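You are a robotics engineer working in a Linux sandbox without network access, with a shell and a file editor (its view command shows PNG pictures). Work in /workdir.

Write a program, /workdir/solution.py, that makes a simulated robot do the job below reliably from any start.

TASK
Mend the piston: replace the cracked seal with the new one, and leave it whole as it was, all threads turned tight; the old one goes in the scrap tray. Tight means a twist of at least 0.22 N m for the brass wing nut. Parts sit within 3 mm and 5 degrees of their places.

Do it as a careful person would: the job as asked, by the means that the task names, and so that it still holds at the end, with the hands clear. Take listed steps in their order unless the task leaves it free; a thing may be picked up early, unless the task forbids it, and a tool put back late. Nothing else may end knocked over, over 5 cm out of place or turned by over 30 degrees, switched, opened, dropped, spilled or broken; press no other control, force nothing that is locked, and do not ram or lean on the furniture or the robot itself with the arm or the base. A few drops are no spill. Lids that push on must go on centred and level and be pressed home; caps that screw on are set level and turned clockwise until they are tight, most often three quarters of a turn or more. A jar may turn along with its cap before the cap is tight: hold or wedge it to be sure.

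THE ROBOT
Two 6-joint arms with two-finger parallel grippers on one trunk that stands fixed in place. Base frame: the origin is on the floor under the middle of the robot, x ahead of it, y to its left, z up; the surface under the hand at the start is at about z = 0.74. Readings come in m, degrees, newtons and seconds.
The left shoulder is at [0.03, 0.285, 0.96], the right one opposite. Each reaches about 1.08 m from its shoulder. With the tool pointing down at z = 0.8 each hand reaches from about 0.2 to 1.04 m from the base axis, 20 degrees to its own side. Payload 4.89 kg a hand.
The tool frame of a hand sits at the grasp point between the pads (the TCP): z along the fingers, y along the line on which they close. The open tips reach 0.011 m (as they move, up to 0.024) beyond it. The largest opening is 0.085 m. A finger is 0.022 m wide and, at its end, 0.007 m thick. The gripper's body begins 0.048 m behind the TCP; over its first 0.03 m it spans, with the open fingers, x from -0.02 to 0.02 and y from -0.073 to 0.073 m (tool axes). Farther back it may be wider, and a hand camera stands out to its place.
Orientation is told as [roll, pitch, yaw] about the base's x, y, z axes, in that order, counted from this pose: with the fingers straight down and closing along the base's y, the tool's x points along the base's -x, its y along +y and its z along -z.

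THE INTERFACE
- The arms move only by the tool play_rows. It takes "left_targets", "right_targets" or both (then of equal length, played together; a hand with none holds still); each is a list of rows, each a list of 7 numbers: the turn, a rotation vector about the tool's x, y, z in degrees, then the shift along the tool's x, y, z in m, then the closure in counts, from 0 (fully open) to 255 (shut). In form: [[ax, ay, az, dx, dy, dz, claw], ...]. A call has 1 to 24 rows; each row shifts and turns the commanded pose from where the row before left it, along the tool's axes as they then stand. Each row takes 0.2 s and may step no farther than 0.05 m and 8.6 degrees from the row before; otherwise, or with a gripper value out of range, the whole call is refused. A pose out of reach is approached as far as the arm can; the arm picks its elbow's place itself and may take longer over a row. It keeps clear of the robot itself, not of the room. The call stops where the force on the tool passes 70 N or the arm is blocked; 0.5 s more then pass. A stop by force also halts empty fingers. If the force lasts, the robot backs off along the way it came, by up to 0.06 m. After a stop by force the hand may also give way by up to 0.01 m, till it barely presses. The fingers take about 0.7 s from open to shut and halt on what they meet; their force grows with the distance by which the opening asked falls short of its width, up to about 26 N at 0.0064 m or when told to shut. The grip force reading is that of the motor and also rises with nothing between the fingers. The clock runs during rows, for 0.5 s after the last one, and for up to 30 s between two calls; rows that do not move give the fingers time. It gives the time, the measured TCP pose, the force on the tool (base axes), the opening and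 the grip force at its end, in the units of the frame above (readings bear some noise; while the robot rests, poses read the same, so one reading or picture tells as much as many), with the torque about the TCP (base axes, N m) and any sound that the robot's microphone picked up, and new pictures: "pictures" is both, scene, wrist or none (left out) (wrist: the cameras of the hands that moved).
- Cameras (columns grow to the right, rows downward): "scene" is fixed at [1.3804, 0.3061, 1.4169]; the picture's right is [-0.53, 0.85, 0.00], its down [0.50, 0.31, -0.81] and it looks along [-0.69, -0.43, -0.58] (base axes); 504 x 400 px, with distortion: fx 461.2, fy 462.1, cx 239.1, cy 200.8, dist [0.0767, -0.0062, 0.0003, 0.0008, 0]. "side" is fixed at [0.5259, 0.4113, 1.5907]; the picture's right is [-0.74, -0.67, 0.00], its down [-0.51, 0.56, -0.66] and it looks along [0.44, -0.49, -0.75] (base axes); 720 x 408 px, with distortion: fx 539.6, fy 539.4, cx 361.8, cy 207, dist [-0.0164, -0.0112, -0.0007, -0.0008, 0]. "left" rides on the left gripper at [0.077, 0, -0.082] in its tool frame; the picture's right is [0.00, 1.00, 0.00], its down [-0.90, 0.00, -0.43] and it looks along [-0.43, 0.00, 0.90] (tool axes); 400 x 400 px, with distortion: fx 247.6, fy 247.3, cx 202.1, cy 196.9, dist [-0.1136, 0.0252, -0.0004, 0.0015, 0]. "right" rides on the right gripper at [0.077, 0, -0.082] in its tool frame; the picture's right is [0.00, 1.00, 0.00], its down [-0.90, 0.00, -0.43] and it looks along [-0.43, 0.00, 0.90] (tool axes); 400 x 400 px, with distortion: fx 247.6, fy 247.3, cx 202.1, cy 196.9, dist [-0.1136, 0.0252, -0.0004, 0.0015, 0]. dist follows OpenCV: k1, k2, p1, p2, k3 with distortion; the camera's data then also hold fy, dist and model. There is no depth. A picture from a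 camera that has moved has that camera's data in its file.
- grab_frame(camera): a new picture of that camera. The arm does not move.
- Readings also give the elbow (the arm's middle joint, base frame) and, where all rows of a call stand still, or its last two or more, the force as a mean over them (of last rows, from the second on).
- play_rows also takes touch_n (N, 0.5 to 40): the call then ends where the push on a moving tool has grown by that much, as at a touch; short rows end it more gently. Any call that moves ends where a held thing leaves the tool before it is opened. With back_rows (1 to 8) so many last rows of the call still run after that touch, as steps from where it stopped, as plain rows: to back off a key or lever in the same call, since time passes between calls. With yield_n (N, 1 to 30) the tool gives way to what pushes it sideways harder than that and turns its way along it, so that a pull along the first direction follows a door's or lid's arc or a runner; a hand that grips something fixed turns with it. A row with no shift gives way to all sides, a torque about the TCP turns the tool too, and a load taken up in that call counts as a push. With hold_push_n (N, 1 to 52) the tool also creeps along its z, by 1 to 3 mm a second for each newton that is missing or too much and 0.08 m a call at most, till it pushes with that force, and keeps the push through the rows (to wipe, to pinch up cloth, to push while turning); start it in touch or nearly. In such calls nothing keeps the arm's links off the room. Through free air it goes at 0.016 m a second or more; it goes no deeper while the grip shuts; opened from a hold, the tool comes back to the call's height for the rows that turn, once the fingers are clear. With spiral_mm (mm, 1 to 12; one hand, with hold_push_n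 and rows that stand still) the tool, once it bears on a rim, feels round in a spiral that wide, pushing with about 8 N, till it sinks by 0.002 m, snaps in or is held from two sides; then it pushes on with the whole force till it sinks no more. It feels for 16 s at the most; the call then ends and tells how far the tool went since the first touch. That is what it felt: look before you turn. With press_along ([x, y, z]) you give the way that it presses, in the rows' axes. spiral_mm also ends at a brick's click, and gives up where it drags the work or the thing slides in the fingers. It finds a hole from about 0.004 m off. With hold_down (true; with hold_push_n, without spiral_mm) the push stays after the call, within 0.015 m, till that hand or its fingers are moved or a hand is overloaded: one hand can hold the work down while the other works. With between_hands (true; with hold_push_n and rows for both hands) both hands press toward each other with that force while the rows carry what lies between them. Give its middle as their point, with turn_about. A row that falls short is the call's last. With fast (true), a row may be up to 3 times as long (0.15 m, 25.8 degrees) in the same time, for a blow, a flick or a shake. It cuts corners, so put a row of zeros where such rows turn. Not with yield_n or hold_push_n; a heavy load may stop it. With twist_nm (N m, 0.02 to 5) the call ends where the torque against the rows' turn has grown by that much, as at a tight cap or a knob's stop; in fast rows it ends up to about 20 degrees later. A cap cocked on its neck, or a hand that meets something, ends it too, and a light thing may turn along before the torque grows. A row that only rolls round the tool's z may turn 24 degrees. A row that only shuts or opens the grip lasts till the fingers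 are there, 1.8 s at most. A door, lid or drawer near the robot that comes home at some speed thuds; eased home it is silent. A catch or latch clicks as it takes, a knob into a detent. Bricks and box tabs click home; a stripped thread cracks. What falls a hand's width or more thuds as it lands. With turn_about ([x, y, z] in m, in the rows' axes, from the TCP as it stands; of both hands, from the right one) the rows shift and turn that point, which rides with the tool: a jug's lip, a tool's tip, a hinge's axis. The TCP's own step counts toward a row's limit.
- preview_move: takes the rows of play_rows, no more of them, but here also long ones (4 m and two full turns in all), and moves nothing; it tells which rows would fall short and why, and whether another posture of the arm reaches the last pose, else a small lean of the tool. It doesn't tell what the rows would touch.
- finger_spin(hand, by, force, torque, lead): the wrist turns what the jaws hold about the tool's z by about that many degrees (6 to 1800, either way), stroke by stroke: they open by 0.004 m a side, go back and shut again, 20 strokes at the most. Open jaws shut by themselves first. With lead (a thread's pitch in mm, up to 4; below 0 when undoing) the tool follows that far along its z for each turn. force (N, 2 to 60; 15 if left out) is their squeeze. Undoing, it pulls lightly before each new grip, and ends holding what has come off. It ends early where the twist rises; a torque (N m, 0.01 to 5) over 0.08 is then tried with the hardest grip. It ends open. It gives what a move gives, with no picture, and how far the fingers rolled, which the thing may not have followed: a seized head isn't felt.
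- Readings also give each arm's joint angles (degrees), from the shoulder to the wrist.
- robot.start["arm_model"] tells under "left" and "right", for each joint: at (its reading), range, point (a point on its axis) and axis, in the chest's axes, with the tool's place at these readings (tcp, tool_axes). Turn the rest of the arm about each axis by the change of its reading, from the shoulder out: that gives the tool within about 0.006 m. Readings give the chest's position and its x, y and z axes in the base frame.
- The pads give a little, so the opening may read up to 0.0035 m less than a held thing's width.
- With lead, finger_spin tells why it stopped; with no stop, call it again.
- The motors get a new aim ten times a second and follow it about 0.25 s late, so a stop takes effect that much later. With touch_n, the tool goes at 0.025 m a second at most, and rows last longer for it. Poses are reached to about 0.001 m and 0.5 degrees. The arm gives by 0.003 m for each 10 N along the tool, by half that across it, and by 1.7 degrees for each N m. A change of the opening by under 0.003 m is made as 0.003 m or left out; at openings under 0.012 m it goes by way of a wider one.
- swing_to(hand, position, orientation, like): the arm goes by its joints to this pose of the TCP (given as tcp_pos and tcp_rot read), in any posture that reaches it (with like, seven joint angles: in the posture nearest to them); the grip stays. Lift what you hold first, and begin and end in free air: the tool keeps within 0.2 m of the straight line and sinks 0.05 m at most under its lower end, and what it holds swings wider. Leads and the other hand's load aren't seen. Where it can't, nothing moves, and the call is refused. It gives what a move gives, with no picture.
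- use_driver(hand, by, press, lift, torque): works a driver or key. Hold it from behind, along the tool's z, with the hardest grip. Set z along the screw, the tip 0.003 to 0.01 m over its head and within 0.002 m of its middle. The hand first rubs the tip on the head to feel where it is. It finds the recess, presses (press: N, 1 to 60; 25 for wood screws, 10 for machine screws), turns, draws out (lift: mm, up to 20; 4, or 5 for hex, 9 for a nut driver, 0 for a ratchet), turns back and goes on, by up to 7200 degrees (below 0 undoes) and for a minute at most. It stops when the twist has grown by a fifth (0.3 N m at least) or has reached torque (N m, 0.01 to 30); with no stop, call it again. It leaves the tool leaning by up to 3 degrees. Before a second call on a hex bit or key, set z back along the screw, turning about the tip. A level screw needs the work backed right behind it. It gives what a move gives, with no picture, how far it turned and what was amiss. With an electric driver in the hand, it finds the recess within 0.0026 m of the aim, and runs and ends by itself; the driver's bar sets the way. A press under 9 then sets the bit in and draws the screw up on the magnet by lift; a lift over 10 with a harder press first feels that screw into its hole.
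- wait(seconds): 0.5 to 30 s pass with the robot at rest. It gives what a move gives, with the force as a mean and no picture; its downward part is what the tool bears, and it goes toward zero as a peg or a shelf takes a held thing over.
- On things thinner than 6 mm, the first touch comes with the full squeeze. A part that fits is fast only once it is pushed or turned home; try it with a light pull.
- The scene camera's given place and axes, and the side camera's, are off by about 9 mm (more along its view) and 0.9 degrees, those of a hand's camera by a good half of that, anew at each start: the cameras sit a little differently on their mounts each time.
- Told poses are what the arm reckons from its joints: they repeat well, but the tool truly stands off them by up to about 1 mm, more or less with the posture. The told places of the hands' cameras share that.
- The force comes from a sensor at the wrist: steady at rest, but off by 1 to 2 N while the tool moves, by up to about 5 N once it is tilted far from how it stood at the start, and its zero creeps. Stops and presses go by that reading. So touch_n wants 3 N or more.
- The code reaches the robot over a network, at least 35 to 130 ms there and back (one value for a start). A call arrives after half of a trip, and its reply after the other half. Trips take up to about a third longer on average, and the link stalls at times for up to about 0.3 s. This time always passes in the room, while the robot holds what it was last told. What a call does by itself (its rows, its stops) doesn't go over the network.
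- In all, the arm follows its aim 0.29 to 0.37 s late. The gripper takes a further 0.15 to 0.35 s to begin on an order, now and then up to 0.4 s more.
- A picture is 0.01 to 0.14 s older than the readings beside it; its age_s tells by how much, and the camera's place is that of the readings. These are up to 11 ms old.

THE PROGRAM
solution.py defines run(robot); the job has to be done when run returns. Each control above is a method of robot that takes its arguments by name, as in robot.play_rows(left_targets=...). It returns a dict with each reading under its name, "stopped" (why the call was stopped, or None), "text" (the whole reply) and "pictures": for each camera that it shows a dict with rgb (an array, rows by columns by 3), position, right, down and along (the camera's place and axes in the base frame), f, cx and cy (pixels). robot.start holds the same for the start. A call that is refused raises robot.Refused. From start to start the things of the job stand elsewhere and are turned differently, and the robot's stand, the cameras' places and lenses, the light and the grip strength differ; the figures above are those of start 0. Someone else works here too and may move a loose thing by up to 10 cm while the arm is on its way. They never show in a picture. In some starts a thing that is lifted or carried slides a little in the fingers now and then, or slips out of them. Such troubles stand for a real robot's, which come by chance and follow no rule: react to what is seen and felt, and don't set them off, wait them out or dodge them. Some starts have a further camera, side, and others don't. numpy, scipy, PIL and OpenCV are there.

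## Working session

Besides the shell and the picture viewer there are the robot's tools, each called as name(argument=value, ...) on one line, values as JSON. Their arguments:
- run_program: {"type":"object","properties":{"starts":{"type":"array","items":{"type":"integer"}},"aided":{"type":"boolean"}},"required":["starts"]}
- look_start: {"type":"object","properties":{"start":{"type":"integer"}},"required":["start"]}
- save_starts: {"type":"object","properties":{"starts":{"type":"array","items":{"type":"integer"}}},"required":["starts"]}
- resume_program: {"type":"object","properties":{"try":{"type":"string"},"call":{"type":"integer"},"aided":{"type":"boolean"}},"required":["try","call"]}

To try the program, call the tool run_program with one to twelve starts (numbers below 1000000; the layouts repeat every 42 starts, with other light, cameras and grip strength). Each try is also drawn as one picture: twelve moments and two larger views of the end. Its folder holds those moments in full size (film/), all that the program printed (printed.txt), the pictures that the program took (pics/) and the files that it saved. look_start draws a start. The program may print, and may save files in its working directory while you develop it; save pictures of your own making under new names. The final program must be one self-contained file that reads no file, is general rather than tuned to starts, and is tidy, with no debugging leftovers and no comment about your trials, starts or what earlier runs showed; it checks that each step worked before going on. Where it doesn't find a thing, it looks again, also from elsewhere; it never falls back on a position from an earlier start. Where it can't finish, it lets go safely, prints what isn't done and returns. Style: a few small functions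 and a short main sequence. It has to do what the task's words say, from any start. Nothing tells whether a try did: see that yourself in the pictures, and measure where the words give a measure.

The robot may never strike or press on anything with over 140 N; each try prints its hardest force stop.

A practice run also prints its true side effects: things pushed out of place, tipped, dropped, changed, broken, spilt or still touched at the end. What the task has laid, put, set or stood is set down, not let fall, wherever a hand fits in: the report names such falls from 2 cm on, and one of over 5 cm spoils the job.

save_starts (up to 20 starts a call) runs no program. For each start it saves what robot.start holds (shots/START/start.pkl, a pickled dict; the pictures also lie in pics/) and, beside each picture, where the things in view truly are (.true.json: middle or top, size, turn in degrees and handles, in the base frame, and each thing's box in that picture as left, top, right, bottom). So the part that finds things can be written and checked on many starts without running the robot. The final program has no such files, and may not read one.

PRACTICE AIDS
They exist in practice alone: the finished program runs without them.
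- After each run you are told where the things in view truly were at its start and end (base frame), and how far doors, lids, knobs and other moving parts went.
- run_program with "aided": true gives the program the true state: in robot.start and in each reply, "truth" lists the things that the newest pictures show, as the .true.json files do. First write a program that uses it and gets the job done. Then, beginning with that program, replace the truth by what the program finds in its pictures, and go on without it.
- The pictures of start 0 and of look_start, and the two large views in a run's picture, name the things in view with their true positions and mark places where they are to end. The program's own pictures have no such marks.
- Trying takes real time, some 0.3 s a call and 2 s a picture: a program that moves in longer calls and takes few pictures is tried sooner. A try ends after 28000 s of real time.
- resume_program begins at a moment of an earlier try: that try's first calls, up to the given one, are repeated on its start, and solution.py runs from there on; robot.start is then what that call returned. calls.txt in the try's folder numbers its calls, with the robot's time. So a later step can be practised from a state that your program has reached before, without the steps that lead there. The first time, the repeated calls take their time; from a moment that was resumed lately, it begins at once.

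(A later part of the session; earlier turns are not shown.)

```bash
cd /workdir && cp dev/sol.py solution.py && wc -l solution.py && sed -n 1,400p solution.py
```

```text
1078 solution.py
"""Mend the pump piston: swap its cracked seal for the new one and screw it together again.

One hand does the work, guided by its own camera, which it first calibrates on the bolts of the
piston's plate. Lengths are in m, angles in degrees, and poses are 4 x 4 matrices in the base frame.
"""
from copy import copy
from dataclasses import dataclass
from functools import cached_property
from itertools import product

import cv2
import numpy as np
from scipy.optimize import least_squares, minimize
from scipy.spatial.transform import Rotation

TABLE_Z, PLATE_Z, BOLT_Z, STUD_Z, CARRY_Z, HIGH_Z = 0.74, 0.751, 0.7533, 0.861, 0.915, 1.07
THREAD_Z, PITCH = 0.859, 0.0015  # the nut's underside where it meets the thread; rise per turn
SNUG, TIGHT = 0.12, 0.42  # N m, the latter with a margin over the 0.22 asked for
TIGHTENING = 29  # the turn from snug to tight
FULLY_OPEN, NUT_CLEARANCE, WING_GAP, LETTING_GO = 0.085, 0.066, 0.03, 0.009
TILTS = (0, -10, 10, -20, 20, -25, -30, 30, -35, 35, -40, 40, 45, 50)  # below 0 the hand's camera is low
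STEEP_TILTS = (60, 65, 70)
YAWS = range(-180, 180, 15)
ARM_RADIUS, FARTHEST = 0.05, 1.2  # what lies farther from the base than this is out of reach
CLOSE = 0.16  # the hand's distance for a close look
LOOKOUTS = (  # where a search looks, counted from the piston: x, y and the hand's yaw
    (-0.08, 0, 0), (0.08, 0, -90), (-0.1, 0, -90), (0.05, 0.03, 90), (-0.25, -0.1, 0), (0.2, 0.05, 0))
SWING = 10  # how much farther inward an arm parks than it starts
GAP = 0.01  # the most that a part may be short of its place when there is no room to go lower
TRIES, MOST_STROKES = 8, 30


class Failure(Exception):
    """The job cannot go on."""


class Slipped(Exception):
    """The held part has left the fingers."""


# ---------------------------------------------------------------------------------------- geometry

def pose(position=(0, 0, 0), yaw=0.0, tilt=0.0, roll=0.0):
    frame = np.eye(4)
    frame[:3, :3] = Rotation.from_euler('xyz', [roll, tilt, yaw], degrees=True).as_matrix()
    frame[:3, 3] = position
    return frame


def tool_pose(position, yaw, tilt=0.0, roll=0.0):
    return pose(position, yaw, tilt, roll) @ np.diag([-1.0, 1.0, -1.0, 1.0])


def moved(frame, points):
    return np.asarray(points) @ frame[:3, :3].T + frame[:3, 3]


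def raised(frame, height):
    return pose((0, 0, height)) @ frame


def lifted(frame):
    return raised(frame, max(CARRY_Z - frame[2, 3], 0))


def yaw_of(frame):
    return np.degrees(np.arctan2(-frame[0, 1], frame[1, 1]))


def wrap(angle, period=360):
    return (angle + period / 2) % period - period / 2


def grid(low, high, step=np.inf):
    """Points that fill a box; without a step, its corners."""
    axes = [np.unique(np.linspace(a, b, 2 + int(abs(b - a) / step))) for a, b in zip(low, high)]
    return np.array(list(product(*axes)))


def rings(*circles):
    """Points on level circles about the z axis, each given as (radius, height)."""
    angles = np.radians(np.arange(0, 360, 10))
    return np.vstack([np.c_[r * np.cos(angles), r * np.sin(angles), np.full(36, z)] for r, z in circles])


# ------------------------------------------------------------------------------------------ things

@dataclass(eq=False)
class Thing:
    """A rigid shape with its origin in the middle of its underside."""
    name: str
    colour: str
    pieces: list  # convex sets of points
    period: int = 0  # the turn after which it looks the same when upright; 0 if it is round
    rests: tuple = (0,)  # the rolls about its x axis at which it can lie
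    bore: tuple = ()  # heights of the lower and upper mouth of its hole
    normals: np.ndarray = None  # given for mirror-like steel, which shows only where it faces the sky
    seat: float = 0.0  # height of its underside on the piston
    grip: float = 0.002  # height of the fingertips on it when it is upright
    waist: float = 0.0  # height at which it is gripped when it is not
    least: float = 0.6  # the likeness from which it counts as found

    @cached_property
    def points(self):
        return np.vstack(self.pieces)

    @cached_property
    def size(self):
        return np.ptp(self.points, axis=0).max()

    def resting(self, x, y, yaw, roll, surface):
        frame = pose(yaw=yaw, roll=roll)
        points = moved(frame, self.points)
        middle = moved(frame, (0, 0, self.points[:, 2].max() / 2))
        frame[:3, 3] = x - middle[0], y - middle[1], surface - points[:, 2].min(initial=0)
        return frame


def seal(name, colour, rests):
    return Thing(name, colour, [rings((0.025, 0), (0.027, 0.018))], rests=rests, bore=(0, 0.004),
                 seat=0.802, grip=0.008, waist=0.009)


def wing(side):
    outline = [(9.6, 2.8), (21.9, 8.5), (26, 16.5), (26, 21.6), (21, 24.5), (12.6, 19), (10, 13.8)]
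    return np.array([(side * r, y, z) for r, z in outline for y in (-2, 2)]) / 1000


def leaflet_points():
    """The front of the leaning board and the two ends of its stand."""
    slices = [(z, -0.0965 + 0.21 * z, 0.0965 - 0.51 * z) for z in np.linspace(0, 0.265, 25)]
    return np.vstack([grid((-0.21, front, z), (0.21, front, z), 0.012) for z, _, front in slices]
                     + [grid((x, back, z), (x, front, z), 0.02) for z, back, front in slices for x in (-0.21, 0.21)])


def rim_points():
    points = grid((-0.064, -0.049, 0.028), (0.064, 0.049, 0.028), 0.005)
    return points[(abs(points[:, 0]) > 0.063) | (abs(points[:, 1]) > 0.048)]


OLD_SEAL, NEW_SEAL = seal('cracked seal', 'black', (0, 83)), seal('new seal', 'brown', (0, 83, 180))
FOLLOWER = Thing('follower', 'brass', [rings((0.023, 0), (0.023, 0.005)), rings((0.012, 0.005), (0.012, 0.028))],
                 rests=(0, 115, 180), bore=(0, 0.028), seat=0.806, grip=0.015, waist=0.004, least=0.65)
SPACER = Thing('spacer', 'steel', [rings((0.0105, 0), (0.0105, 0.016), (0.0105, 0.016))], rests=(0, 90),
               bore=(0, 0.016), normals=rings((1, 0), (1, 0), (0, 1)), seat=0.834, waist=0.008, least=0.53)
NUT = Thing('wing nut', 'brass', [rings((0.01, 0), (0.01, 0.012)), wing(1), wing(-1)], period=180,
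            rests=(0, 90, 122), bore=(0, 0.012), seat=0.85, waist=0.019, least=0.53)
PISTON = Thing('piston', 'piston', [grid((-0.065, -0.04, 0), (0.065, 0.04, PLATE_Z - TABLE_Z), 0.006),
                                    grid((-0.033, -0.024, 0.01), (0.033, 0.024, 0.04), 0.012),
                                    rings(*[(0.027, z) for z in (0.05, 0.065, 0.08)]),
                                    rings(*[(0.012, z) for z in (0.09, 0.105, STUD_Z - TABLE_Z)])],
               period=180, least=0.5)
TRAY = Thing('scrap tray', 'neutral', [rim_points()], period=180)
LEAFLET = Thing('leaflet', 'print', [leaflet_points()], period=360)
POST = Thing('post', 'wood', [grid((-0.43, -0.54, 0), (-0.35, -0.46, 0.85), 0.05)])  # measured from the piston
CROWN = rings((0.028, 0.105), (0.028, 0.146))  # the room that a part on the end of the stud takes up
BOLTS = grid((-0.057, -0.027, BOLT_Z - TABLE_Z), (0.057, 0.027, BOLT_Z - TABLE_Z))


# ------------------------------------------------------------------------------------------ vision

def ramp(value, low, high):
    return np.clip((value - low) / (high - low), 0, 1)


def blobs(mask, least):
    """The patches of a mask that have at least so many pixels, largest first, as lists of pixels."""
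    count, labels, stats, _ = cv2.connectedComponentsWithStats((mask > 0.5).astype(np.uint8))
    order = sorted(range(1, count), key=lambda k: -stats[k, 4])
    return [np.argwhere(labels == k)[:, ::-1] for k in order if stats[k, 4] >= least]


def paint(canvas, pixels, value):
    """Fill the convex hull of the pixels."""
    if len(pixels) > 2:
        hull = cv2.convexHull(np.round(np.clip(pixels, -3000, 3000) * 16).astype(np.int32))
        cv2.fillConvexPoly(canvas, hull, value, shift=4)
    return canvas


def colour_masks(rgb):
    """How much each pixel belongs to each colour, judged against the green of the table."""
    rgb = cv2.GaussianBlur(rgb.astype(np.float32), (0, 0), 0.7)
    r, g, b = rgb.transpose(2, 0, 1)
    green = (2 * g > 1.07 * (r + b)) & (g > r) & (g > 40)
    r, g, b = (rgb / np.median(rgb[green] if green.any() else rgb[g >= 0] + 1, axis=0)).transpose(2, 0, 1)
    light = (r + g + b) / 3
    warm, yellow = (r - g) / (light + 0.1), (g - b) / (light + 0.1)
    neutral = ramp(warm - yellow, 0.1, 0.2) * (yellow < 0.06) * (warm < 0.4)
    masks = {'table': (abs(warm) < 0.1) * (abs(yellow) < 0.15) * (light > 0.35),
             'brass': ramp(yellow, 0.15, 0.3) * (yellow > 0.6 * warm) * ramp(light, 0.2, 0.35),
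             'brown': ramp(warm, 0.2, 0.35) * (yellow < 0.62 * warm) * (yellow > 0.1 * warm),
             'black': ramp(light, 0.5, 0.38) * ramp(warm - yellow, 0.02, 0.1) * (yellow < 0.06),
             'steel': neutral * ramp(light, 0.6, 0.8),
             'neutral': neutral}
    masks['print'] = np.zeros(g.shape, np.float32)
    for sheet in blobs(cv2.morphologyEx(masks['steel'], cv2.MORPH_OPEN, np.ones((3, 3))), 1500):
        paint(masks['print'], sheet, 1)
    masks['piston'] = np.maximum(ramp(light, 0.7, 0.55), masks['brass']) * (1 - masks['print'])
    return {name: mask.astype(np.float32) for name, mask in masks.items()}


class View:
    """An undistorted picture of a hand's camera, sorted into colours, without the room beyond the robot's reach."""

    def __init__(self, picture, mount):
        self.focal = np.array([picture['f'], picture.get('fy', picture['f'])])
        self.centre = np.array([picture['cx'], picture['cy']])
        self.told = np.eye(4)
        self.told[:3] = np.transpose([picture[key] for key in ('right', 'down', 'along', 'position')])
        self.camera = self.told @ mount
        lens = np.vstack([np.c_[np.diag(self.focal), self.centre], (0, 0, 1)])
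        rgb = cv2.undistort(picture['rgb'], lens, np.array(picture.get('dist', [0.0] * 5)))
        x, y, _ = self.on_level(np.argwhere(rgb[..., 0] >= 0)[:, ::-1], TABLE_Z).T
        self.seen = (np.hypot(x, y) < FARTHEST).reshape(rgb.shape[:2]).astype(np.float32)
        self.masks = colour_masks(rgb * self.seen[..., None])
        green = np.vstack(blobs(self.masks['table'], 2000) + [np.empty((0, 2), int)])
        self.table = paint(np.zeros_like(self.seen), green, 1)

    def project(self, points):
        """Pixels of those points that lie in front of the camera."""
        local = (points - self.camera[:3, 3]) @ self.camera[:3, :3]
        local = local[local[:, 2] > 0.01]
        return local[:, :2] / local[:, 2:] * self.focal + self.centre

    def on_level(self, pixels, height):
        """Where the rays through these pixels meet a level plane."""
        pixels = np.atleast_2d(pixels)
        rays = np.c_[(pixels - self.centre) / self.focal, np.ones(len(pixels))] @ self.camera[:3, :3].T
        return self.camera[:3, 3] + rays * (height - self.camera[2, 3]) / np.minimum(rays[:, 2:], -0.1)

    def hide(self, pieces, border=3):
        """Leave out the pixels that these convex pieces cover."""
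        cover = np.zeros_like(self.seen)
        for piece in pieces:
            paint(cover, self.project(piece), 1)
        self.seen = self.seen * (1 - cv2.dilate(cover, np.ones((2 * border + 1,) * 2)))

    def outline(self, thing, frame):
        """The pixels of a thing's pieces and of the visible mouth of its hole."""
        toward = self.camera[:3, 3] - frame[:3, 3]
        toward /= np.linalg.norm(toward)
        pieces = thing.pieces
        if thing.normals is not None:
            normals = thing.normals @ frame[:3, :3].T
            pieces = [thing.points[2 * (normals @ toward) * np.maximum(normals[:, 2], 0) > toward[2]]]
        mouth = rings((0.0055, thing.bore[int(toward @ frame[:3, 2] > 0)])) if thing.bore else np.empty((0, 3))
        return [self.project(moved(frame, piece)) for piece in pieces], self.project(moved(frame, mouth))

    def overlap(self, thing, frame):
        """Pixels on which a thing at this pose and the picture agree, and pixels that either claims."""
        pieces, mouth = self.outline(thing, frame)
        pixels = np.vstack(pieces)
        if len(pixels) < 3:
            return 0.0, 0.0
        border = 3 + 0.1 * np.ptp(pixels, axis=0).max()
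        low, high = np.clip([pixels.min(0) - border, pixels.max(0) + border + 2], 0, self.seen.shape[::-1]).astype(int)
        if (high - low).min() < 2:
            return 0.0, 0.0
        canvas = np.zeros(2 * (high - low)[::-1], np.float32)
        for piece, value in zip(pieces + [mouth], [1] * len(pieces) + [0]):
            paint(canvas, 2 * (piece - low) + 0.5, value)
        shape = cv2.resize(canvas, None, fx=0.5, fy=0.5, interpolation=cv2.INTER_AREA)
        window = np.s_[low[1]:high[1], low[0]:high[0]]
        seen, mask = self.seen[window], self.masks[thing.colour][window]
        return float((np.minimum(shape, mask) * seen).sum()), float((np.maximum(shape, mask) * seen).sum())


def likeness(thing, frame, views):
    agreed, claimed = np.sum([view.overlap(thing, frame) for view in views], axis=0)
    return agreed / (claimed + 20)


def climb(score, start, steps):
    """Simplex search for the best score, along the axes that have a step; returns it and where it is."""
    moves, best, at = np.diag(steps)[np.nonzero(steps)], 0, np.array(start, float)
    for size in (1, 0.5):
        simplex = size * np.eye(len(moves) + 1)[:, 1:]
        result = minimize(lambda shares: -score(at + shares @ moves), simplex[0], method='Nelder-Mead',
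                          options={'initial_simplex': simplex, 'xatol': 0.02, 'fatol': 1, 'maxfev': 200})
        best, at = -result.fun, at + result.x @ moves
    return best, at


def guesses(thing, view, surface):
    """Rough resting places (x, y, yaw, roll, surface) of a thing, one set for each patch of its colour."""
    mask = view.masks[thing.colour] * view.seen * (1 if thing is LEAFLET else view.table)
    for patch in blobs(mask, 25)[:8]:
        x, y, _ = view.on_level(patch.mean(0), TABLE_Z + thing.points[:, 2].mean())[0]
        for roll in thing.rests:
            period = 360 if roll % 180 else thing.period
            for yaw in range(0, max(period, 1), 15):
                front = moved(pose(yaw=yaw), (0, 1, 0))[:2]
                if thing is not LEAFLET or front @ (view.camera[:2, 3] - (x, y)) > 0:
                    yield x, y, yaw, roll, surface((x, y))


def find(thing, views, surface=lambda xy: TABLE_Z, leeway=0.0):
    """The resting pose at which a thing best explains the views, or None if it is not in them."""
    def score(place):
        return likeness(thing, thing.resting(*place), views)

    ranked = sorted((place for view in views for place in guesses(thing, view, surface)), key=score, reverse=True)
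    starts = [place for roll in thing.rests for place in [p for p in ranked if p[3] == roll][:9 // len(thing.rests)]]
    fits = [climb(score, place, (thing.size / 12, thing.size / 12, 10 * bool(thing.period or place[3] % 180), 0, 0))
            for place in starts]
    best, place = max(fits, key=lambda fit: fit[0], default=(0, None))
    return thing.resting(*place) if best >= thing.least - leeway else None


def bolt_pixels(view, plate, gate):
    """Pairs of a bolt's number and the middle of the bright spot that lies where it is expected."""
    mask = view.masks['steel']
    spots = [np.average(spot, axis=0, weights=mask[spot[:, 1], spot[:, 0]])
             for spot in blobs(mask * view.seen, 8) if len(spot) < 250]
    for number, expected in enumerate(view.project(moved(plate, BOLTS))):
        near = [spot for spot in spots if np.linalg.norm(spot - expected) < gate]
        if near:
            yield number, min(near, key=lambda spot: np.linalg.norm(spot - expected))


def calibrate(views, plate):
    """Solve for the camera's true place on the hand and the plate's pose; returns both, or None."""
    def unpack(values):
        mount = pose(values[:3] / 1000, *values[3:6])
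        for view in views:
            view.camera = view.told @ mount
        return mount, plate @ pose((*values[6:8] / 1000, 0), values[8])

    def errors(values):
        bolts = moved(unpack(values)[1], BOLTS)
        misses = [view.project(bolts)[number] - pixel for view, number, pixel in sightings]
        return np.concatenate(misses + [values[:3] / 30, values[3:6] / 3])

    values = np.zeros(9)
    for gate in (24, 10, 3):
        sightings = [(view, *pair) for view in views for pair in bolt_pixels(view, unpack(values)[1], gate)]
        if len(sightings) < 9:
            return None
        values = least_squares(errors, values, loss='soft_l1', f_scale=0.5).x
    return unpack(values)


# -------------------------------------------------------------------------------------------- hand

def finger_reach(opening):
    """How far the fingertips stand beyond the TCP."""
    return np.interp(opening, (0.024, 0.04, 0.054, 0.07, FULLY_OPEN), (0.0238, 0.0226, 0.0206, 0.0168, 0.011))


def hand_blocks(opening):
    """Opposite corners of boxes that hold the fingertips, the fingers, the body and the camera."""
    half, tip = opening / 2, finger_reach(opening)
    finger = [(0.011, 0.008, tip - 0.03, tip), (0.012, 0.016, tip - 0.04, tip - 0.03), (0.018, 0.03, -0.05, tip - 0.04)]
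    blocks = [[(-x, side * half, back), (x, side * (half + thick), front)]
              for x, thick, back, front in finger for side in (-1, 1)]
    blocks += [[(-0.02, -0.073, -0.08), (0.02, 0.073, -0.048)], [(-0.04, -0.065, -0.2), (0.04, 0.065, -0.08)],
               [(0.04, -0.03, -0.125), (0.105, 0.03, -0.07)]]
    return np.sort(blocks, axis=1)


class Hand:
    """One arm. It keeps the pose last commanded (aim) beside the measured one (tool)."""

    def __init__(self, robot, side):
        self.robot, self.side, self.sign = robot, side, 1 if side == 'left' else -1
        self.shoulder = np.add(robot.start['chest position'], robot.start['arm_model'][side]['point'][0])
        self.mount, self.plate = np.eye(4), None  # from the calibration: the camera's error, the plate's pose
        self.opening = FULLY_OPEN
        self.held, self.grip, self.held_width = None, None, 0.0
        self.read(robot.start)
        self.aim = self.tool
        plane = pose(self.shoulder, self.heading(self.tool) - self.sign * SWING)
        self.parked = tool_pose(moved(plane, (0.33, -self.sign * 0.134, 0.17)), 0)  # folded, out of the other's way

    def read(self, reply):
        roll, tilt, yaw = reply[self.side + '_tcp_rot']
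        self.tool = tool_pose(reply[self.side + '_tcp_pos'], yaw, tilt, roll)
        self.width, self.twist = reply[self.side + '_gripper_width'], reply[self.side + '_moment'][2]
        self.stopped = reply.get('stopped') or ''

    @property
    def load(self):
        """The pose of the held part."""
        return self.tool @ self.grip

    @property
    def yaw(self):
        return self.coordinates(self.aim)[3]

    def heading(self, tool):
        """The direction of the upright plane in which the arm bends."""
        x, y, _ = moved(tool, (0, 0, -0.242)) - self.shoulder
        return np.degrees(np.arctan2(y, x) + self.sign * np.arcsin(min(0.134 / np.hypot(x, y), 1)))

    def coordinates(self, tool):
        """x, y, z, yaw and tilt, with the yaw counted the way the wrist can turn."""
        heading = self.heading(tool)
        return np.r_[tool[:3, 3], heading + wrap(yaw_of(tool) - heading), np.degrees(np.arcsin(tool[2, 0]))]
```

```bash
cd /workdir && sed -n 400,760p solution.py
```

```text
    def arm(self, tool):
        """Points along the arm from the wrist to the elbow, or None if it should not take this pose."""
        heading = self.heading(tool)
        left = np.array([-np.sin(np.radians(heading)), np.cos(np.radians(heading)), 0])
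        link = np.cross(left, tool[:3, 2])
        link /= np.linalg.norm(link)
        wrist = moved(tool, (0, 0, -0.242))
        cuff = wrist + 0.1 * link + 0.134 * self.sign * left
        span = np.linalg.norm(cuff - self.shoulder)
        if not 0.3 < span < 0.812 or tool[:3, 0] @ link < -0.97 or self.sign * heading > 5:
            return None
        out, along = (cuff - self.shoulder) / span, (span ** 2 + 0.425 ** 2 - 0.392 ** 2) / (2 * span)
        elbow = self.shoulder + along * out + np.sqrt(0.425 ** 2 - along ** 2) * np.cross(out, left)
        return np.vstack([wrist, np.linspace(wrist + 0.1 * link, cuff + 0.025 * self.sign * left, 4),
                          np.linspace(cuff, elbow, 10)[1:]])

    def reaches(self, xy):
        """Whether it can work at this place with the fingers straight down."""
        return self.arm(tool_pose((*xy, CARRY_Z), 0)) is not None

    def clear(self, tool, openings, margin, obstacles):
        """Whether the arm can take this pose with that much room around the hand."""
        arm = self.arm(tool)
        if arm is None or arm[:, 2].min() < TABLE_Z + 0.075:
            return False
        blocks = np.vstack([hand_blocks(opening) for opening in openings])
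        local = moved(np.linalg.inv(tool), obstacles)[:, None]
        gaps = np.linalg.norm(local - np.clip(local, blocks[:, 0], blocks[:, 1]), axis=2)
        return gaps.min() > margin and np.linalg.norm(obstacles[:, None] - arm, axis=2).min() > ARM_RADIUS + margin

    def fits(self, tool, *room):
        """Whether the arm can take this pose and come to it from above."""
        return all(self.clear(frame, *room) for frame in (tool, (tool + lifted(tool)) / 2, lifted(tool)))

    def look(self):
        view = View(self.robot.grab_frame(camera=self.side)['pictures'][self.side], self.mount)
        view.hide([moved(self.tool, grid(*block)) for block in hand_blocks(self.width)[:-2]], border=6)
        return view

    def play(self, poses, **options):
        """Go through the poses, one row each; returns whether all were played."""
        claw = round(np.clip((FULLY_OPEN - self.opening) / 0.000334, 0, 255))
        for first in range(0, len(poses), 24):
            rows, start = [], self.aim
            for frame in poses[first:first + 24]:
                change = np.linalg.solve(self.aim, frame)
                turn = Rotation.from_matrix(change[:3, :3]).as_rotvec(degrees=True).round(1)
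                change[:3] = np.c_[Rotation.from_rotvec(turn, degrees=True).as_matrix(), change[:3, 3].round(4)]
                rows.append([*turn.tolist(), *change[:3, 3].tolist(), claw])
                self.aim = self.aim @ change  # rows count in 0.1 mm and 0.1 degrees; the next one makes up the rest
            self.read(self.robot.play_rows(**{self.side + '_targets': rows}, **options))
            stopped = self.stopped
            if 'line' in stopped:
                self.aim = raised(start, self.tool[2, 3] - start[2, 3])
            elif stopped or 'hold_push_n' in options:
                self.aim = self.tool
            if self.held and 'left the tool' in stopped:
                self.pause()
            if self.held and self.width < 0.002:
                self.held = None
                raise Slipped
            if stopped:
                return False
        return True

    def pause(self):
        self.play([self.aim] * 2)

    def path(self, *goals, step=0.035):
        poses, start = [], self.coordinates(self.aim)
        for end in map(self.coordinates, goals):
            count = np.ceil(max(np.linalg.norm((end - start)[:3]) / step, np.abs(end - start)[3:].sum() / 7.5) - 1e-3)
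            poses += [tool_pose(at[:3], *at[3:]) for at in np.linspace(start, end, int(count) + 1)[1:]]
            start = end
        return poses

    def fold(self):
        """Park from the starting pose, swinging inward first so that the wrist passes what stands beside the arm."""
        swung = moved(pose(self.shoulder, -self.sign * SWING), self.aim[:3, 3] - self.shoulder)
        self.play(self.path(tool_pose(swung, 0), self.parked))

    def descend(self, height, touch=4):
        """Go straight down to a height or until something is touched; returns the height reached."""
        goal = raised(self.aim, height - self.aim[2, 3])
        self.play(self.path(goal, step=0.005) + [goal], touch_n=touch)
        return self.tool[2, 3]

    def rise(self):
        self.play(self.path(lifted(self.aim), step=0.02))

    def open(self, opening):
        self.held, self.opening = None, opening
        self.play([self.aim])

    def shut(self):
        self.open(0)

    def let_go(self):
        self.open(self.width + LETTING_GO)
        self.rise()

    def hold(self, part, frame):
        self.held, self.grip, self.held_width = part, np.linalg.solve(self.tool, frame), self.width
        self.grip[1, 3] = 0  # the closing fingers centre it


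# ------------------------------------------------------------------------------------------- bench

class Bench:
    """The working hand and where things were last seen."""

    def __init__(self, robot):
        self.hand, self.idle = Hand(robot, 'left'), Hand(robot, 'right')
        self.main = self.hand  # the one that works on the stud
        self.places = {}
        self.edge = None  # outline of the table, as far as it has been seen
        self.wings = None  # yaw of the nut as it was found
        self.thread = 0.0  # how far the nut had to turn to come off

    @property
    def stud(self):
        return self.places[PISTON][:2, 3]

    def within(self, thing, xy):
        local = moved(np.linalg.inv(self.places[thing]), (*xy, TABLE_Z))
        return bool((abs(local[:2]) < thing.points[:, :2].max(0)).all())

    def surface(self, xy):
        levels = {PISTON: PLATE_Z, TRAY: TABLE_Z + 0.004}
        return max([TABLE_Z] + [z for thing, z in levels.items() if thing in self.places and self.within(thing, xy)])

    def obstacles(self, but=None, hand=None):
        """Points on all that is in the way of the working hand, or of the hand given."""
        other = self.hand if hand is self.idle else self.idle
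        box = other.parked[:3, 3] + grid((-0.08, -0.08, -0.02), (0.08, 0.08, 0.28), 0.05)
        things = [moved(frame, thing.points) for thing, frame in self.places.items() if thing is not but]
        return np.vstack([box] + things)

    def route(self, goal):
        """Poses that lead to a goal: over low things unless it is close by, around tall ones, and within reach."""
        hand, obstacles, routes = self.hand, self.obstacles(), []
        change = np.abs(hand.coordinates(goal) - hand.coordinates(hand.aim))
        if change[:2].max() < 0.02 and change[3:].max() < 20:
            return hand.path(goal)
        ends = lifted(hand.aim), lifted(goal)
        for pull, lift in sorted(product((0, 0.1, 0.2, 0.3), (0, 0.06, 0.14)), key=sum):
            detour = [pose((*pull * (hand.shoulder[:2] - end[:2, 3]), lift * (end[2, 3] < 1))) @ end for end in ends]
            poses = hand.path(ends[0], *detour, ends[1], goal)
            faults = sum(not hand.clear(tool, [hand.width, hand.opening], margin, obstacles)
                         for tool in poses if tool[2, 3] > CARRY_Z - 0.001 for margin in (0, 0.015))
            routes.append((faults, poses))
            if not faults:
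                break
        return min(routes, key=lambda route: route[0])[1]

    def travel(self, goal):
        """Go to a pose in free air and see to it that the tool gets there."""
        for tolerance in (0.0013, 0.002, 0.003):
            self.hand.play(self.route(goal) + [goal])
            if np.linalg.norm(self.hand.tool[:3, 3] - goal[:3, 3]) < tolerance:
                return
            self.hand.aim = self.hand.tool
        raise Failure('the arm does not get where it is sent')

    def view_of(self, xy, distance, yaw=0, tilt=0):
        """Point the hand at a place on the table, as nearly from that side as it can; returns its view in a list."""
        obstacles, inward = self.obstacles(), self.hand.shoulder[:2] - xy
        choices = product(range(-180, 180, 30), TILTS, (0, 0.025, 0.05))
        for turn, lean, short in sorted(choices, key=lambda c: abs(c[0]) + abs(c[1] - tilt) + 500 * c[2]):
            place = xy + short * inward / np.linalg.norm(inward)
            tool = tool_pose((*place, TABLE_Z), yaw + turn, lean) @ pose((0, 0, -distance))
            if self.hand.fits(tool, [FULLY_OPEN], 0.02, obstacles):
                self.hand.opening = FULLY_OPEN
                self.travel(tool)
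                return [self.hand.look()]
        return []

    def spot(self, thing, views, leeway=0.0):
        """Note where the views show a thing, leaving out all other things; returns whether they do."""
        self.places.pop(thing, None)
        views = [copy(view) for view in views]
        for view, (other, frame) in product(views, self.places.items()):
            pieces = other.pieces[1:] + [CROWN] if other is PISTON else other.pieces
            if other is not TRAY or thing is SPACER:
                view.hide([moved(frame, piece) for piece in pieces])
        frame = find(thing, views, self.surface, leeway) if views else None
        if frame is not None and np.linalg.norm(frame[:2, 3] - self.stud) < 0.42:
            self.places[thing] = frame
        return thing in self.places

    def neighbours(self, thing, xy):
        """The other loose parts that were last seen close to a place."""
        return [other for other, frame in self.places.items()
                if other.seat and other is not thing and np.linalg.norm(frame[:2, 3] - xy) < 0.06]

    def examine(self, thing, xy):
        """Look closely from three sides for a thing, and anew for the parts that it may have pushed away there."""
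        views = [view for yaw in (0, 90, -90) for view in self.view_of(xy, CLOSE, yaw)]
        former = {other: self.places.pop(other) for other in self.neighbours(thing, xy)}
        if not self.spot(thing, views):
            self.places.update(former)
            return False
        for other in former:
            self.spot(other, views)
        return True

    def look_for(self, thing, *stop):
        """Look for a thing from one place, and examine it if it is in doubt; returns whether it is there."""
        views = self.view_of(*stop)
        if self.spot(thing, views) and not (thing.seat and self.neighbours(thing, self.places[thing][:2, 3])):
            return True
        return self.spot(thing, views, leeway=0.2) and self.examine(thing, self.places[thing][:2, 3])

    def search(self, thing):
        """Look for a thing where it was last, then all around the piston; returns whether it was found."""
        stops = [(self.places[thing][:2, 3], 0.2, 0)] if thing in self.places else []
        stops += [(self.stud + (x, y), 0.29, yaw) for x, y, yaw in LOOKOUTS]
        heaps = [frame[:2, 3] for other, frame in self.places.items() if other.seat and thing.seat]
        return any(self.look_for(thing, *stop) for stop in stops) or any(self.examine(thing, xy) for xy in heaps)

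    def free_spots(self, hand, shunned):
        """Bare places where that hand can work, best first: near the piston and far from the table's edge."""
        obstacles, costs = self.obstacles(hand=hand), {}
        taken = np.vstack([obstacles[:, :2], *shunned])
        for offset in grid((-0.3, -0.18), (0.09, 0.18), 0.0301):
            xy = self.stud + offset
            inside = cv2.pointPolygonTest(self.edge, tuple(xy), True)
            room = np.linalg.norm(taken - xy, axis=1).min()
            if inside > 0.06 and room > 0.05:
                cramped = not hand.fits(tool_pose((*xy, TABLE_Z + 0.025), 0), [FULLY_OPEN], 0.01, obstacles)
                costs[tuple(xy)] = (np.linalg.norm(offset) - min(inside, 0.17) - 3 * min(room, 0.08)
                                    + cramped + (not hand.reaches(xy + (0.01, 0))))
        return sorted(costs, key=costs.get)


def calibrate_hand(bench, views=()):
    """Look at the piston from several sides and calibrate the working hand on it; returns the views."""
    hand, plate, views = bench.hand, bench.places[PISTON], list(views)
    for distance in (0.18, 0.21):
        for turn, tilt in ((90, 0), (0, 0), (-90, 0), (-90, -20)):
            views += bench.view_of(bench.stud, distance, wrap(yaw_of(plate), 180) + turn, tilt)
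        solved = calibrate(views, plate)
        if solved:
            hand.mount, hand.plate = solved
            bench.places[PISTON] = hand.plate
            return views
    raise Failure("the bolts of the piston's plate are not to be seen")


def use(bench, hand):
    """Go on with this hand."""
    if hand is not bench.hand:
        bench.travel(bench.hand.parked)
        bench.hand, bench.idle = hand, bench.hand
        if hand.plate is None:
            calibrate_hand(bench)
        bench.places[PISTON] = hand.plate


def overview(bench):
    """A view of the table from high up, and a rough pose of the piston's plate."""
    for xy in ((0.76, 0), (0.66, 0.08), (0.7, -0.1)):
        bench.travel(tool_pose((*xy, HIGH_Z), 0))
        view = bench.hand.look()
        plate = find(PISTON, [view])
        if plate is not None:
            return view, plate
    raise Failure('the piston is not to be seen')


def survey(bench):
    """Find the piston and what stands around it, and choose the hand that works on it."""
    bench.idle.fold()
    view, bench.places[PISTON] = overview(bench)
    bench.places[POST] = pose((*bench.stud, TABLE_Z))
    bench.travel(tool_pose((0.74, 0, HIGH_Z), -90, -25))
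    high = [view, bench.hand.look()]
    bench.spot(LEAFLET, high)
    views = calibrate_hand(bench, high)
    bench.spot(LEAFLET, high)
    green = [view.on_level(np.argwhere(view.table)[::20, ::-1], TABLE_Z) for view in views if view.table.any()]
    bench.edge = cv2.convexHull(np.vstack(green)[:, :2].astype(np.float32))
    bench.wings = wing_yaw(views[2:], (*bench.stud, NUT.seat))
    for thing in (TRAY, NEW_SEAL):
        if not (bench.spot(thing, [view]) or bench.search(thing)):
            raise Failure(f'the {thing.name} is not to be seen')
    if not bench.hand.reaches(bench.stud):
        bench.main = bench.idle


# --------------------------------------------------------------------------- picking and placing

@dataclass
class Grasp:
    tool: np.ndarray
    width: float  # of the part between the pads
    opening: float
    exact: bool = True  # the part is upright and the pads meet parallel sides of it


def upright_tilt(grip):
    """The tilt of the tool at which a part that is held like this stands upright."""
    return np.degrees(np.arctan2(grip[0, 2], -grip[2, 2]))


def grasp_pose(part, frame, yaw, tilt):
    """The tool's pose for a grip on a part, and the part's width there. Low parts go to the pads' lower corner."""
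    points, slope = moved(frame, part.points), np.radians(tilt)
    upright = frame[2, 2] > 0.9
    middle = moved(frame, (0, 0, part.grip + 0.007 if upright else part.waist))
    floor = points[:, 2].min() + (part.grip if upright else 0.001)
    aside = 0.005 * np.sign(tilt) * (middle[2] - floor < 0.0065)
    depth = min((middle[2] - floor - (0.011 - abs(aside)) * abs(np.sin(slope))) / np.cos(slope), 0.008)
    tips = tool_pose(middle, yaw, tilt) @ pose((aside, 0, depth))
    width = 2 * abs((points[points[:, 2] > floor] - middle) @ tips[:3, 1]).max()
    return tips @ pose((0, 0, -finger_reach(width))), width


def choose_grasp(bench, part, frame, tilt=0, ignore=None):
    """The best grip that there is room for: at the wanted tilt, else one from which the part can be stood up."""
    upright, any_way = frame[2, 2] > 0.9, not part.period and abs(frame[2, 2]) > 0.9
    across = 0 if any_way else np.degrees(np.arctan2(frame[1, 0], frame[0, 0])) + (0 if upright else 90)
    ranked = []
    for turn, lean in product(YAWS, TILTS):
        tool, width = grasp_pose(part, frame, across + turn, lean)
        square = any_way or turn % 180 == 0
        ideal = upright_tilt(np.linalg.solve(tool, frame))
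        cost = (abs(wrap(across + turn)) / 10 + abs(lean - tilt) / 2 + 40 * (upright and lean != tilt)
                + (ideal - np.clip(ideal, min(TILTS), max(STEEP_TILTS))) ** 2 / 100 + 300 * (not square))
        ranked += [(cost + extra, margin, Grasp(tool, width, min(width + room, FULLY_OPEN), square and upright))
                   for room, margin, extra in ((0.026, 0.006, 0), (LETTING_GO, 0.005, 15), (LETTING_GO, 0.002, 30))]
    obstacles = bench.obstacles(but=ignore or part)
    return next((grasp for _, margin, grasp in sorted(ranked, key=lambda entry: entry[0])
                 if bench.hand.fits(grasp.tool, [grasp.opening, grasp.width], margin, obstacles)), None)


def take(bench, part, frame, grasp):
    """Go down around a part and shut; returns whether it is held: as planned or, if it is loose, in any way."""
    hand = bench.hand
    hand.opening = grasp.opening
    bench.travel(raised(grasp.tool, 0.05))
    if hand.descend(grasp.tool[2, 3]) < grasp.tool[2, 3] + 0.003:
        hand.shut()
        grasp.exact = grasp.exact and -0.004 < hand.width - grasp.width < 0.002
        if grasp.exact or part in bench.places and hand.width > 0.003:
            hand.hold(part, frame)
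            return True
        hand.open(grasp.opening)
    hand.rise()
    return False


def release_poses(bench, spots):
    """Tool poses that set the held part down on one of the spots, as nearly upright as can be, best first."""
    hand, obstacles = bench.hand, bench.obstacles()
    ideal = upright_tilt(hand.grip)
    tilts = sorted(TILTS + STEEP_TILTS, key=lambda tilt: abs(tilt - ideal))
    choices = sorted(product(enumerate(spots), YAWS), key=lambda c: c[0][0] + abs(c[1]) / 5)
    for tilt, (margin, gap), ((_, xy), yaw) in product(tilts[:4], ((0.006, 0), (0.002, 0), (0.002, GAP)), choices):
        tool = tool_pose((0, 0, 0), yaw, tilt)
```

```bash
cd /workdir && sed -n 760,1100p solution.py
```

```text
        tool = tool_pose((0, 0, 0), yaw, tilt)
        points = moved(tool @ hand.grip, hand.held.points)
        lowest = min(points[:, 2].min(), moved(tool, grid(*hand_blocks(hand.width)[0]))[:, 2].min())
        tool[:3, 3] = *(xy - points.mean(0)[:2]), bench.surface(xy) - lowest
        if hand.fits(raised(tool, gap), [hand.width + LETTING_GO], margin, obstacles):
            yield xy, tool


def set_down(bench, spots):
    """Set the held part down on the first spot that proves to be free; returns whether one did."""
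    hand, part, blocked = bench.hand, bench.hand.held, []
    for xy, tool in release_poses(bench, spots):
        if all(np.linalg.norm(np.subtract(xy, other)) > 0.05 for other in blocked):
            bench.travel(raised(tool, 0.035))
            if hand.descend(tool[2, 3] - 0.01) < tool[2, 3] + GAP + 0.003 or len(blocked) > 1:
                bench.places[part] = hand.load
                hand.let_go()
                return True
            blocked.append(xy)
    return False


def put_aside(bench, hand=None, shunned=()):
    """Set the held part down where the main hand, or the one given, can pick it up again."""
    if not set_down(bench, bench.free_spots(hand or bench.main, shunned)):
        raise Failure(f'there is no room to set the {bench.hand.held.name} down')


def pick_up(bench, part, grasp, tilt):
    """Look at a loose part from just above this grip, correct the grip and lift the part; returns the grip made."""
    hand, before = bench.hand, bench.places[part]
    hand.opening = FULLY_OPEN
    bench.travel(raised(grasp.tool, 0.075))
    if not bench.spot(part, [hand.look()]) or np.linalg.norm(bench.places[part][:3, 3] - before[:3, 3]) > 0.015:
        return None
    grasp = choose_grasp(bench, part, bench.places[part], tilt)
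    if grasp is None or not take(bench, part, bench.places[part], grasp):
        return None
    del bench.places[part]
    hand.rise()
    return grasp


def fetch(bench, part, tilt=0):
    """Pick a loose part up squarely at that tilt of the tool. It may first have to be stood up or moved."""
    hand, shunned = bench.hand, []
    for _ in range(2 * TRIES):
        if part not in bench.places and not bench.search(part):
            raise Failure(f'the {part.name} is not to be seen')
        grasp = choose_grasp(bench, part, bench.places[part], tilt)
        if grasp is None and bench.hand is not hand:
            raise Failure(f'neither hand has room to grip the {part.name}')
        if grasp is None:
            use(bench, bench.idle)
        elif grasp := pick_up(bench, part, grasp, tilt):
            if bench.hand is hand and grasp.exact and abs(upright_tilt(hand.grip) - tilt) < 3:
                return
            if grasp.exact:
                shunned.append(grasp.tool[:2, 3])
            put_aside(bench, hand, shunned)
            use(bench, hand)
    raise Failure(f'the {part.name} does not let itself be picked up')


# ----------------------------------------------------------------------------------------- the nut

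def wing_yaw(views, position):
    return max(range(-90, 90, 2), key=lambda yaw: likeness(NUT, pose(position, yaw), views))


def turn_to(bench, yaw, step=22.5, pitch=PITCH, **options):
    """Turn the hand about the stud to a yaw, following the thread; returns the angle turned."""
    hand = bench.hand
    axis, start = pose((*bench.stud - hand.aim[:2, 3], 0)) @ hand.aim, hand.yaw
    angles = np.linspace(0, start - yaw, 1 + max(int(np.ceil(abs(yaw - start) / step - 0.01)), 1))[1:]
    hand.play([axis @ pose((0, 0, angle * pitch / 360), angle) @ np.linalg.inv(axis) @ hand.aim for angle in angles],
              **options)
    return abs(hand.yaw - start)


def grip_nut(bench, height, yaw):
    """Come from above and grip the hub of the nut on the stud, with the pads along its wings."""
    frame = pose((*bench.stud, height), yaw)
    tool, width = grasp_pose(NUT, frame, yaw, 0)
    if not take(bench, NUT, frame, Grasp(tool, width, NUT_CLEARANCE)):
        raise Failure('the wing nut is not where it should be')


def turn_back(bench, angle):
    """Open the fingers wide enough to pass the wings and turn the hand by that angle."""
    hand = bench.hand
    height, yaw = hand.aim[2, 3], hand.yaw
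    hand.open(NUT_CLEARANCE)
    bench.travel(tool_pose((*bench.stud, height), yaw))
    turn_to(bench, yaw + angle, pitch=0)


def regrip(bench, angle):
    hand, frame = bench.hand, bench.hand.load
    turn_back(bench, angle)
    hand.shut()
    if not 0.016 < hand.width < 0.023:
        raise Failure('the wing nut is not where it should be')
    hand.hold(NUT, frame)


def threaded(hand):
    """Pull lightly on the held nut; returns whether the thread holds it down."""
    aim, height = hand.aim, hand.tool[2, 3]
    hand.play([raised(aim, height - aim[2, 3] + 0.005)] * 3)
    holds = hand.tool[2, 3] < height + 0.0025
    if holds:
        hand.play([aim])
    return holds


def unscrew(bench):
    hand = bench.hand
    heading = hand.heading(tool_pose((*bench.stud, 0), 0))
    height, wings = NUT.seat, bench.wings
    if bench.thread:
        height = THREAD_Z
        wings = wing_yaw(bench.view_of(bench.stud, 0.18, 90) + bench.view_of(bench.stud, 0.18), (*bench.stud, height))
    grip_nut(bench, height, heading + wrap(wings - heading, 180))
    for _ in range(MOST_STROKES):
        bench.thread += turn_to(bench, heading + 90)
        if not threaded(hand):
            return hand.rise()
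        regrip(bench, -180)
    raise Failure('the wing nut does not come off')


def pull_tight(bench, end):
    """Push the nut on by its wings, since its hub slides in the pads; returns the angle turned until it was tight."""
    hand, turned = bench.hand, 0
    hand.open(WING_GAP)
    while hand.twist < TIGHT:
        if turned > bench.thread + 360:
            raise Failure('the wing nut does not come tight')
        if hand.yaw < end - 30:
            turn_back(bench, 190)
            hand.open(WING_GAP)
        turned += turn_to(bench, hand.yaw - 3)
        hand.pause()
    return turned


def tighten(bench):
    """Turn the held nut down its thread until it is tight; returns False if the thread does not take it."""
    hand = bench.hand
    end = hand.heading(tool_pose((*bench.stud, 0), 0)) - 90
    hand.descend(hand.aim[2, 3] - 0.004)
    hand.play([raised(hand.aim, -0.001)])  # a light push starts the thread
    turned = turn_to(bench, end, step=7.5, twist_nm=SNUG)
    if not threaded(hand):
        return False
    for _ in range(MOST_STROKES):
        if hand.yaw < end + 10:
            regrip(bench, 180)
        turned += turn_to(bench, end, step=7.5, twist_nm=SNUG)
        if hand.stopped or hand.twist > SNUG:
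            break
    if turned + pull_tight(bench, end) < bench.thread - 400:
        raise Failure('the wing nut jams above its seat')
    hand.open(NUT_CLEARANCE)
    hand.rise()
    return True


# ----------------------------------------------------------------------------------------- the job

def lift_off(bench, part, tilt=0):
    """Lift the topmost part off the stud."""
    use(bench, bench.main)
    if part is NUT:
        return unscrew(bench)
    frame = pose((*bench.stud, part.seat))
    grasp = choose_grasp(bench, part, frame, tilt, ignore=PISTON)
    if grasp is None or not take(bench, part, frame, grasp):
        raise Failure(f'the {part.name} cannot be gripped on the piston')
    bench.hand.rise()


def remove(bench, part, hand=None):
    """Take a part off the piston and leave it on the table, for the main hand or the one given."""
    for _ in range(TRIES):
        try:
            lift_off(bench, part)
            return put_aside(bench, hand)
        except Slipped:
            if bench.search(part):
                return
    raise Failure(f'the {part.name} keeps slipping')


def tray_spots(bench):
    """Places for a seal on the tray's floor, from its middle outward."""
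    offsets = sorted(grid((-0.027, -0.012, 0), (0.027, 0.012, 0), 0.014), key=np.linalg.norm)
    return [tuple(xy) for xy in moved(bench.places[TRAY], offsets)[:, :2]]


def tray_tilt(bench, seal):
    """The tilt of the tool at which the working hand has room to lay the seal in the tray, or None."""
    if not bench.search(TRAY):
        raise Failure('the scrap tray is not to be seen')
    obstacles, middle = bench.obstacles(but=seal), bench.places[TRAY][:2, 3]
    choices = sorted(product(TILTS, tray_spots(bench)), key=lambda c: abs(c[0]) + 1000 * np.linalg.norm(c[1] - middle))
    for (margin, gap), (tilt, xy), yaw in product(((0.007, 0), (0.004, 0), (0.004, GAP)), choices, YAWS):
        tool, width = grasp_pose(seal, pose((*xy, bench.surface(xy) + gap)), yaw, tilt)
        if bench.hand.fits(tool, [width + LETTING_GO], margin, obstacles):
            return tilt
    return None


def in_tray(bench, seal):
    views = bench.view_of(bench.places[seal][:2, 3], 0.2)
    return (all(bench.spot(thing, views) or bench.search(thing) for thing in (seal, TRAY))
            and bench.within(TRAY, bench.places[seal][:2, 3]))


def scrap(bench, seal):
    """Take the seal off the piston and lay it in the tray, by way of the other hand if need be."""
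    for _ in range(TRIES):
        tilt = tray_tilt(bench, seal)
        if tilt is None:
            if seal not in bench.places:
                remove(bench, seal, bench.idle)
            use(bench, bench.idle)
            continue
        try:
            (fetch if seal in bench.places else lift_off)(bench, seal, tilt)
            if not set_down(bench, tray_spots(bench)):
                put_aside(bench)
            elif in_tray(bench, seal):
                return
        except Slipped:
            bench.search(seal)
    raise Failure(f'the {seal.name} does not stay in the tray')


def slide_on(bench):
    """Lower the held part over the stud and make it fast; returns whether that worked."""
    hand, part = bench.hand, bench.hand.held
    heading = hand.heading(tool_pose((*bench.stud, 0), 0))
    yaw = heading + 45 + wrap(bench.wings + TIGHTENING - heading - 45, 180) if part is NUT else 0
    bench.travel(tool_pose((*bench.stud, STUD_Z + 0.008), yaw) @ pose(-hand.grip[:3, 3]))
    if abs(hand.width - hand.held_width) > 0.002:
        return False
    home = (THREAD_Z if part is NUT else part.seat) + hand.grip[2, 3]
    if hand.descend(home - 0.004) > home + (0.0005 if part is NUT else 0.004):
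        hand.play([hand.aim] * 3, hold_push_n=5, spiral_mm=5)
        hand.descend(home - 0.004)
    if part is NUT:
        return tighten(bench)
    if hand.load[2, 3] > STUD_Z - 0.01:
        return False
    hand.let_go()
    return True


def seated(bench, part):
    """Press on a part's upper rim with the fingertips; returns whether it is there and home."""
    use(bench, bench.main)
    hand, rim = bench.hand, part.points[-1]
    hand.opening = max(2 * np.hypot(*rim[:2]) - 0.009, 0.016)
    height = part.seat + rim[2] + finger_reach(hand.opening)
    bench.travel(tool_pose((*bench.stud, CARRY_Z), 0))
    reached = hand.descend(height - 0.006, touch=8)
    hand.rise()
    return abs(reached - height) < 0.003


def refit(bench, part):
    """Bring a loose part onto the piston."""
    for _ in range(TRIES):
        try:
            use(bench, bench.main)
            fetch(bench, part)
            if not slide_on(bench):
                bench.hand.rise()
                put_aside(bench)
            elif part is NUT or seated(bench, part):
                return
        except Slipped:
            if bench.search(part):
                continue
            if part is NUT:
                remove(bench, part)
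            elif seated(bench, part):
                return
    raise Failure(f'the {part.name} does not go on')


def clear_away(bench):
    """Leave nothing in the hand and draw it back."""
    hand = bench.hand
    if hand.held and np.linalg.norm(hand.load[:3, 3] - (*bench.stud, THREAD_Z - 0.005)) > 0.01:
        put_aside(bench)
    hand.open(NUT_CLEARANCE)
    bench.travel(hand.parked)


def run(robot):
    bench = Bench(robot)
    steps = [(remove, NUT), (remove, SPACER), (remove, FOLLOWER), (scrap, OLD_SEAL),
             (refit, NEW_SEAL), (refit, FOLLOWER), (refit, SPACER), (refit, NUT)]
    try:
        survey(bench)
        while steps:
            step, part = steps[0]
            step(bench, part)
            steps.pop(0)
        print('The piston is mended.')
    except (Failure, robot.Refused) as error:
        print(f'Stopped: {error}. Not done:', ', '.join(f'{step.__name__} the {part.name}' for step, part in steps))
    try:
        clear_away(bench)
    except (Failure, Slipped, robot.Refused) as error:
        print(f'The hand could not be drawn back: {error}')
```

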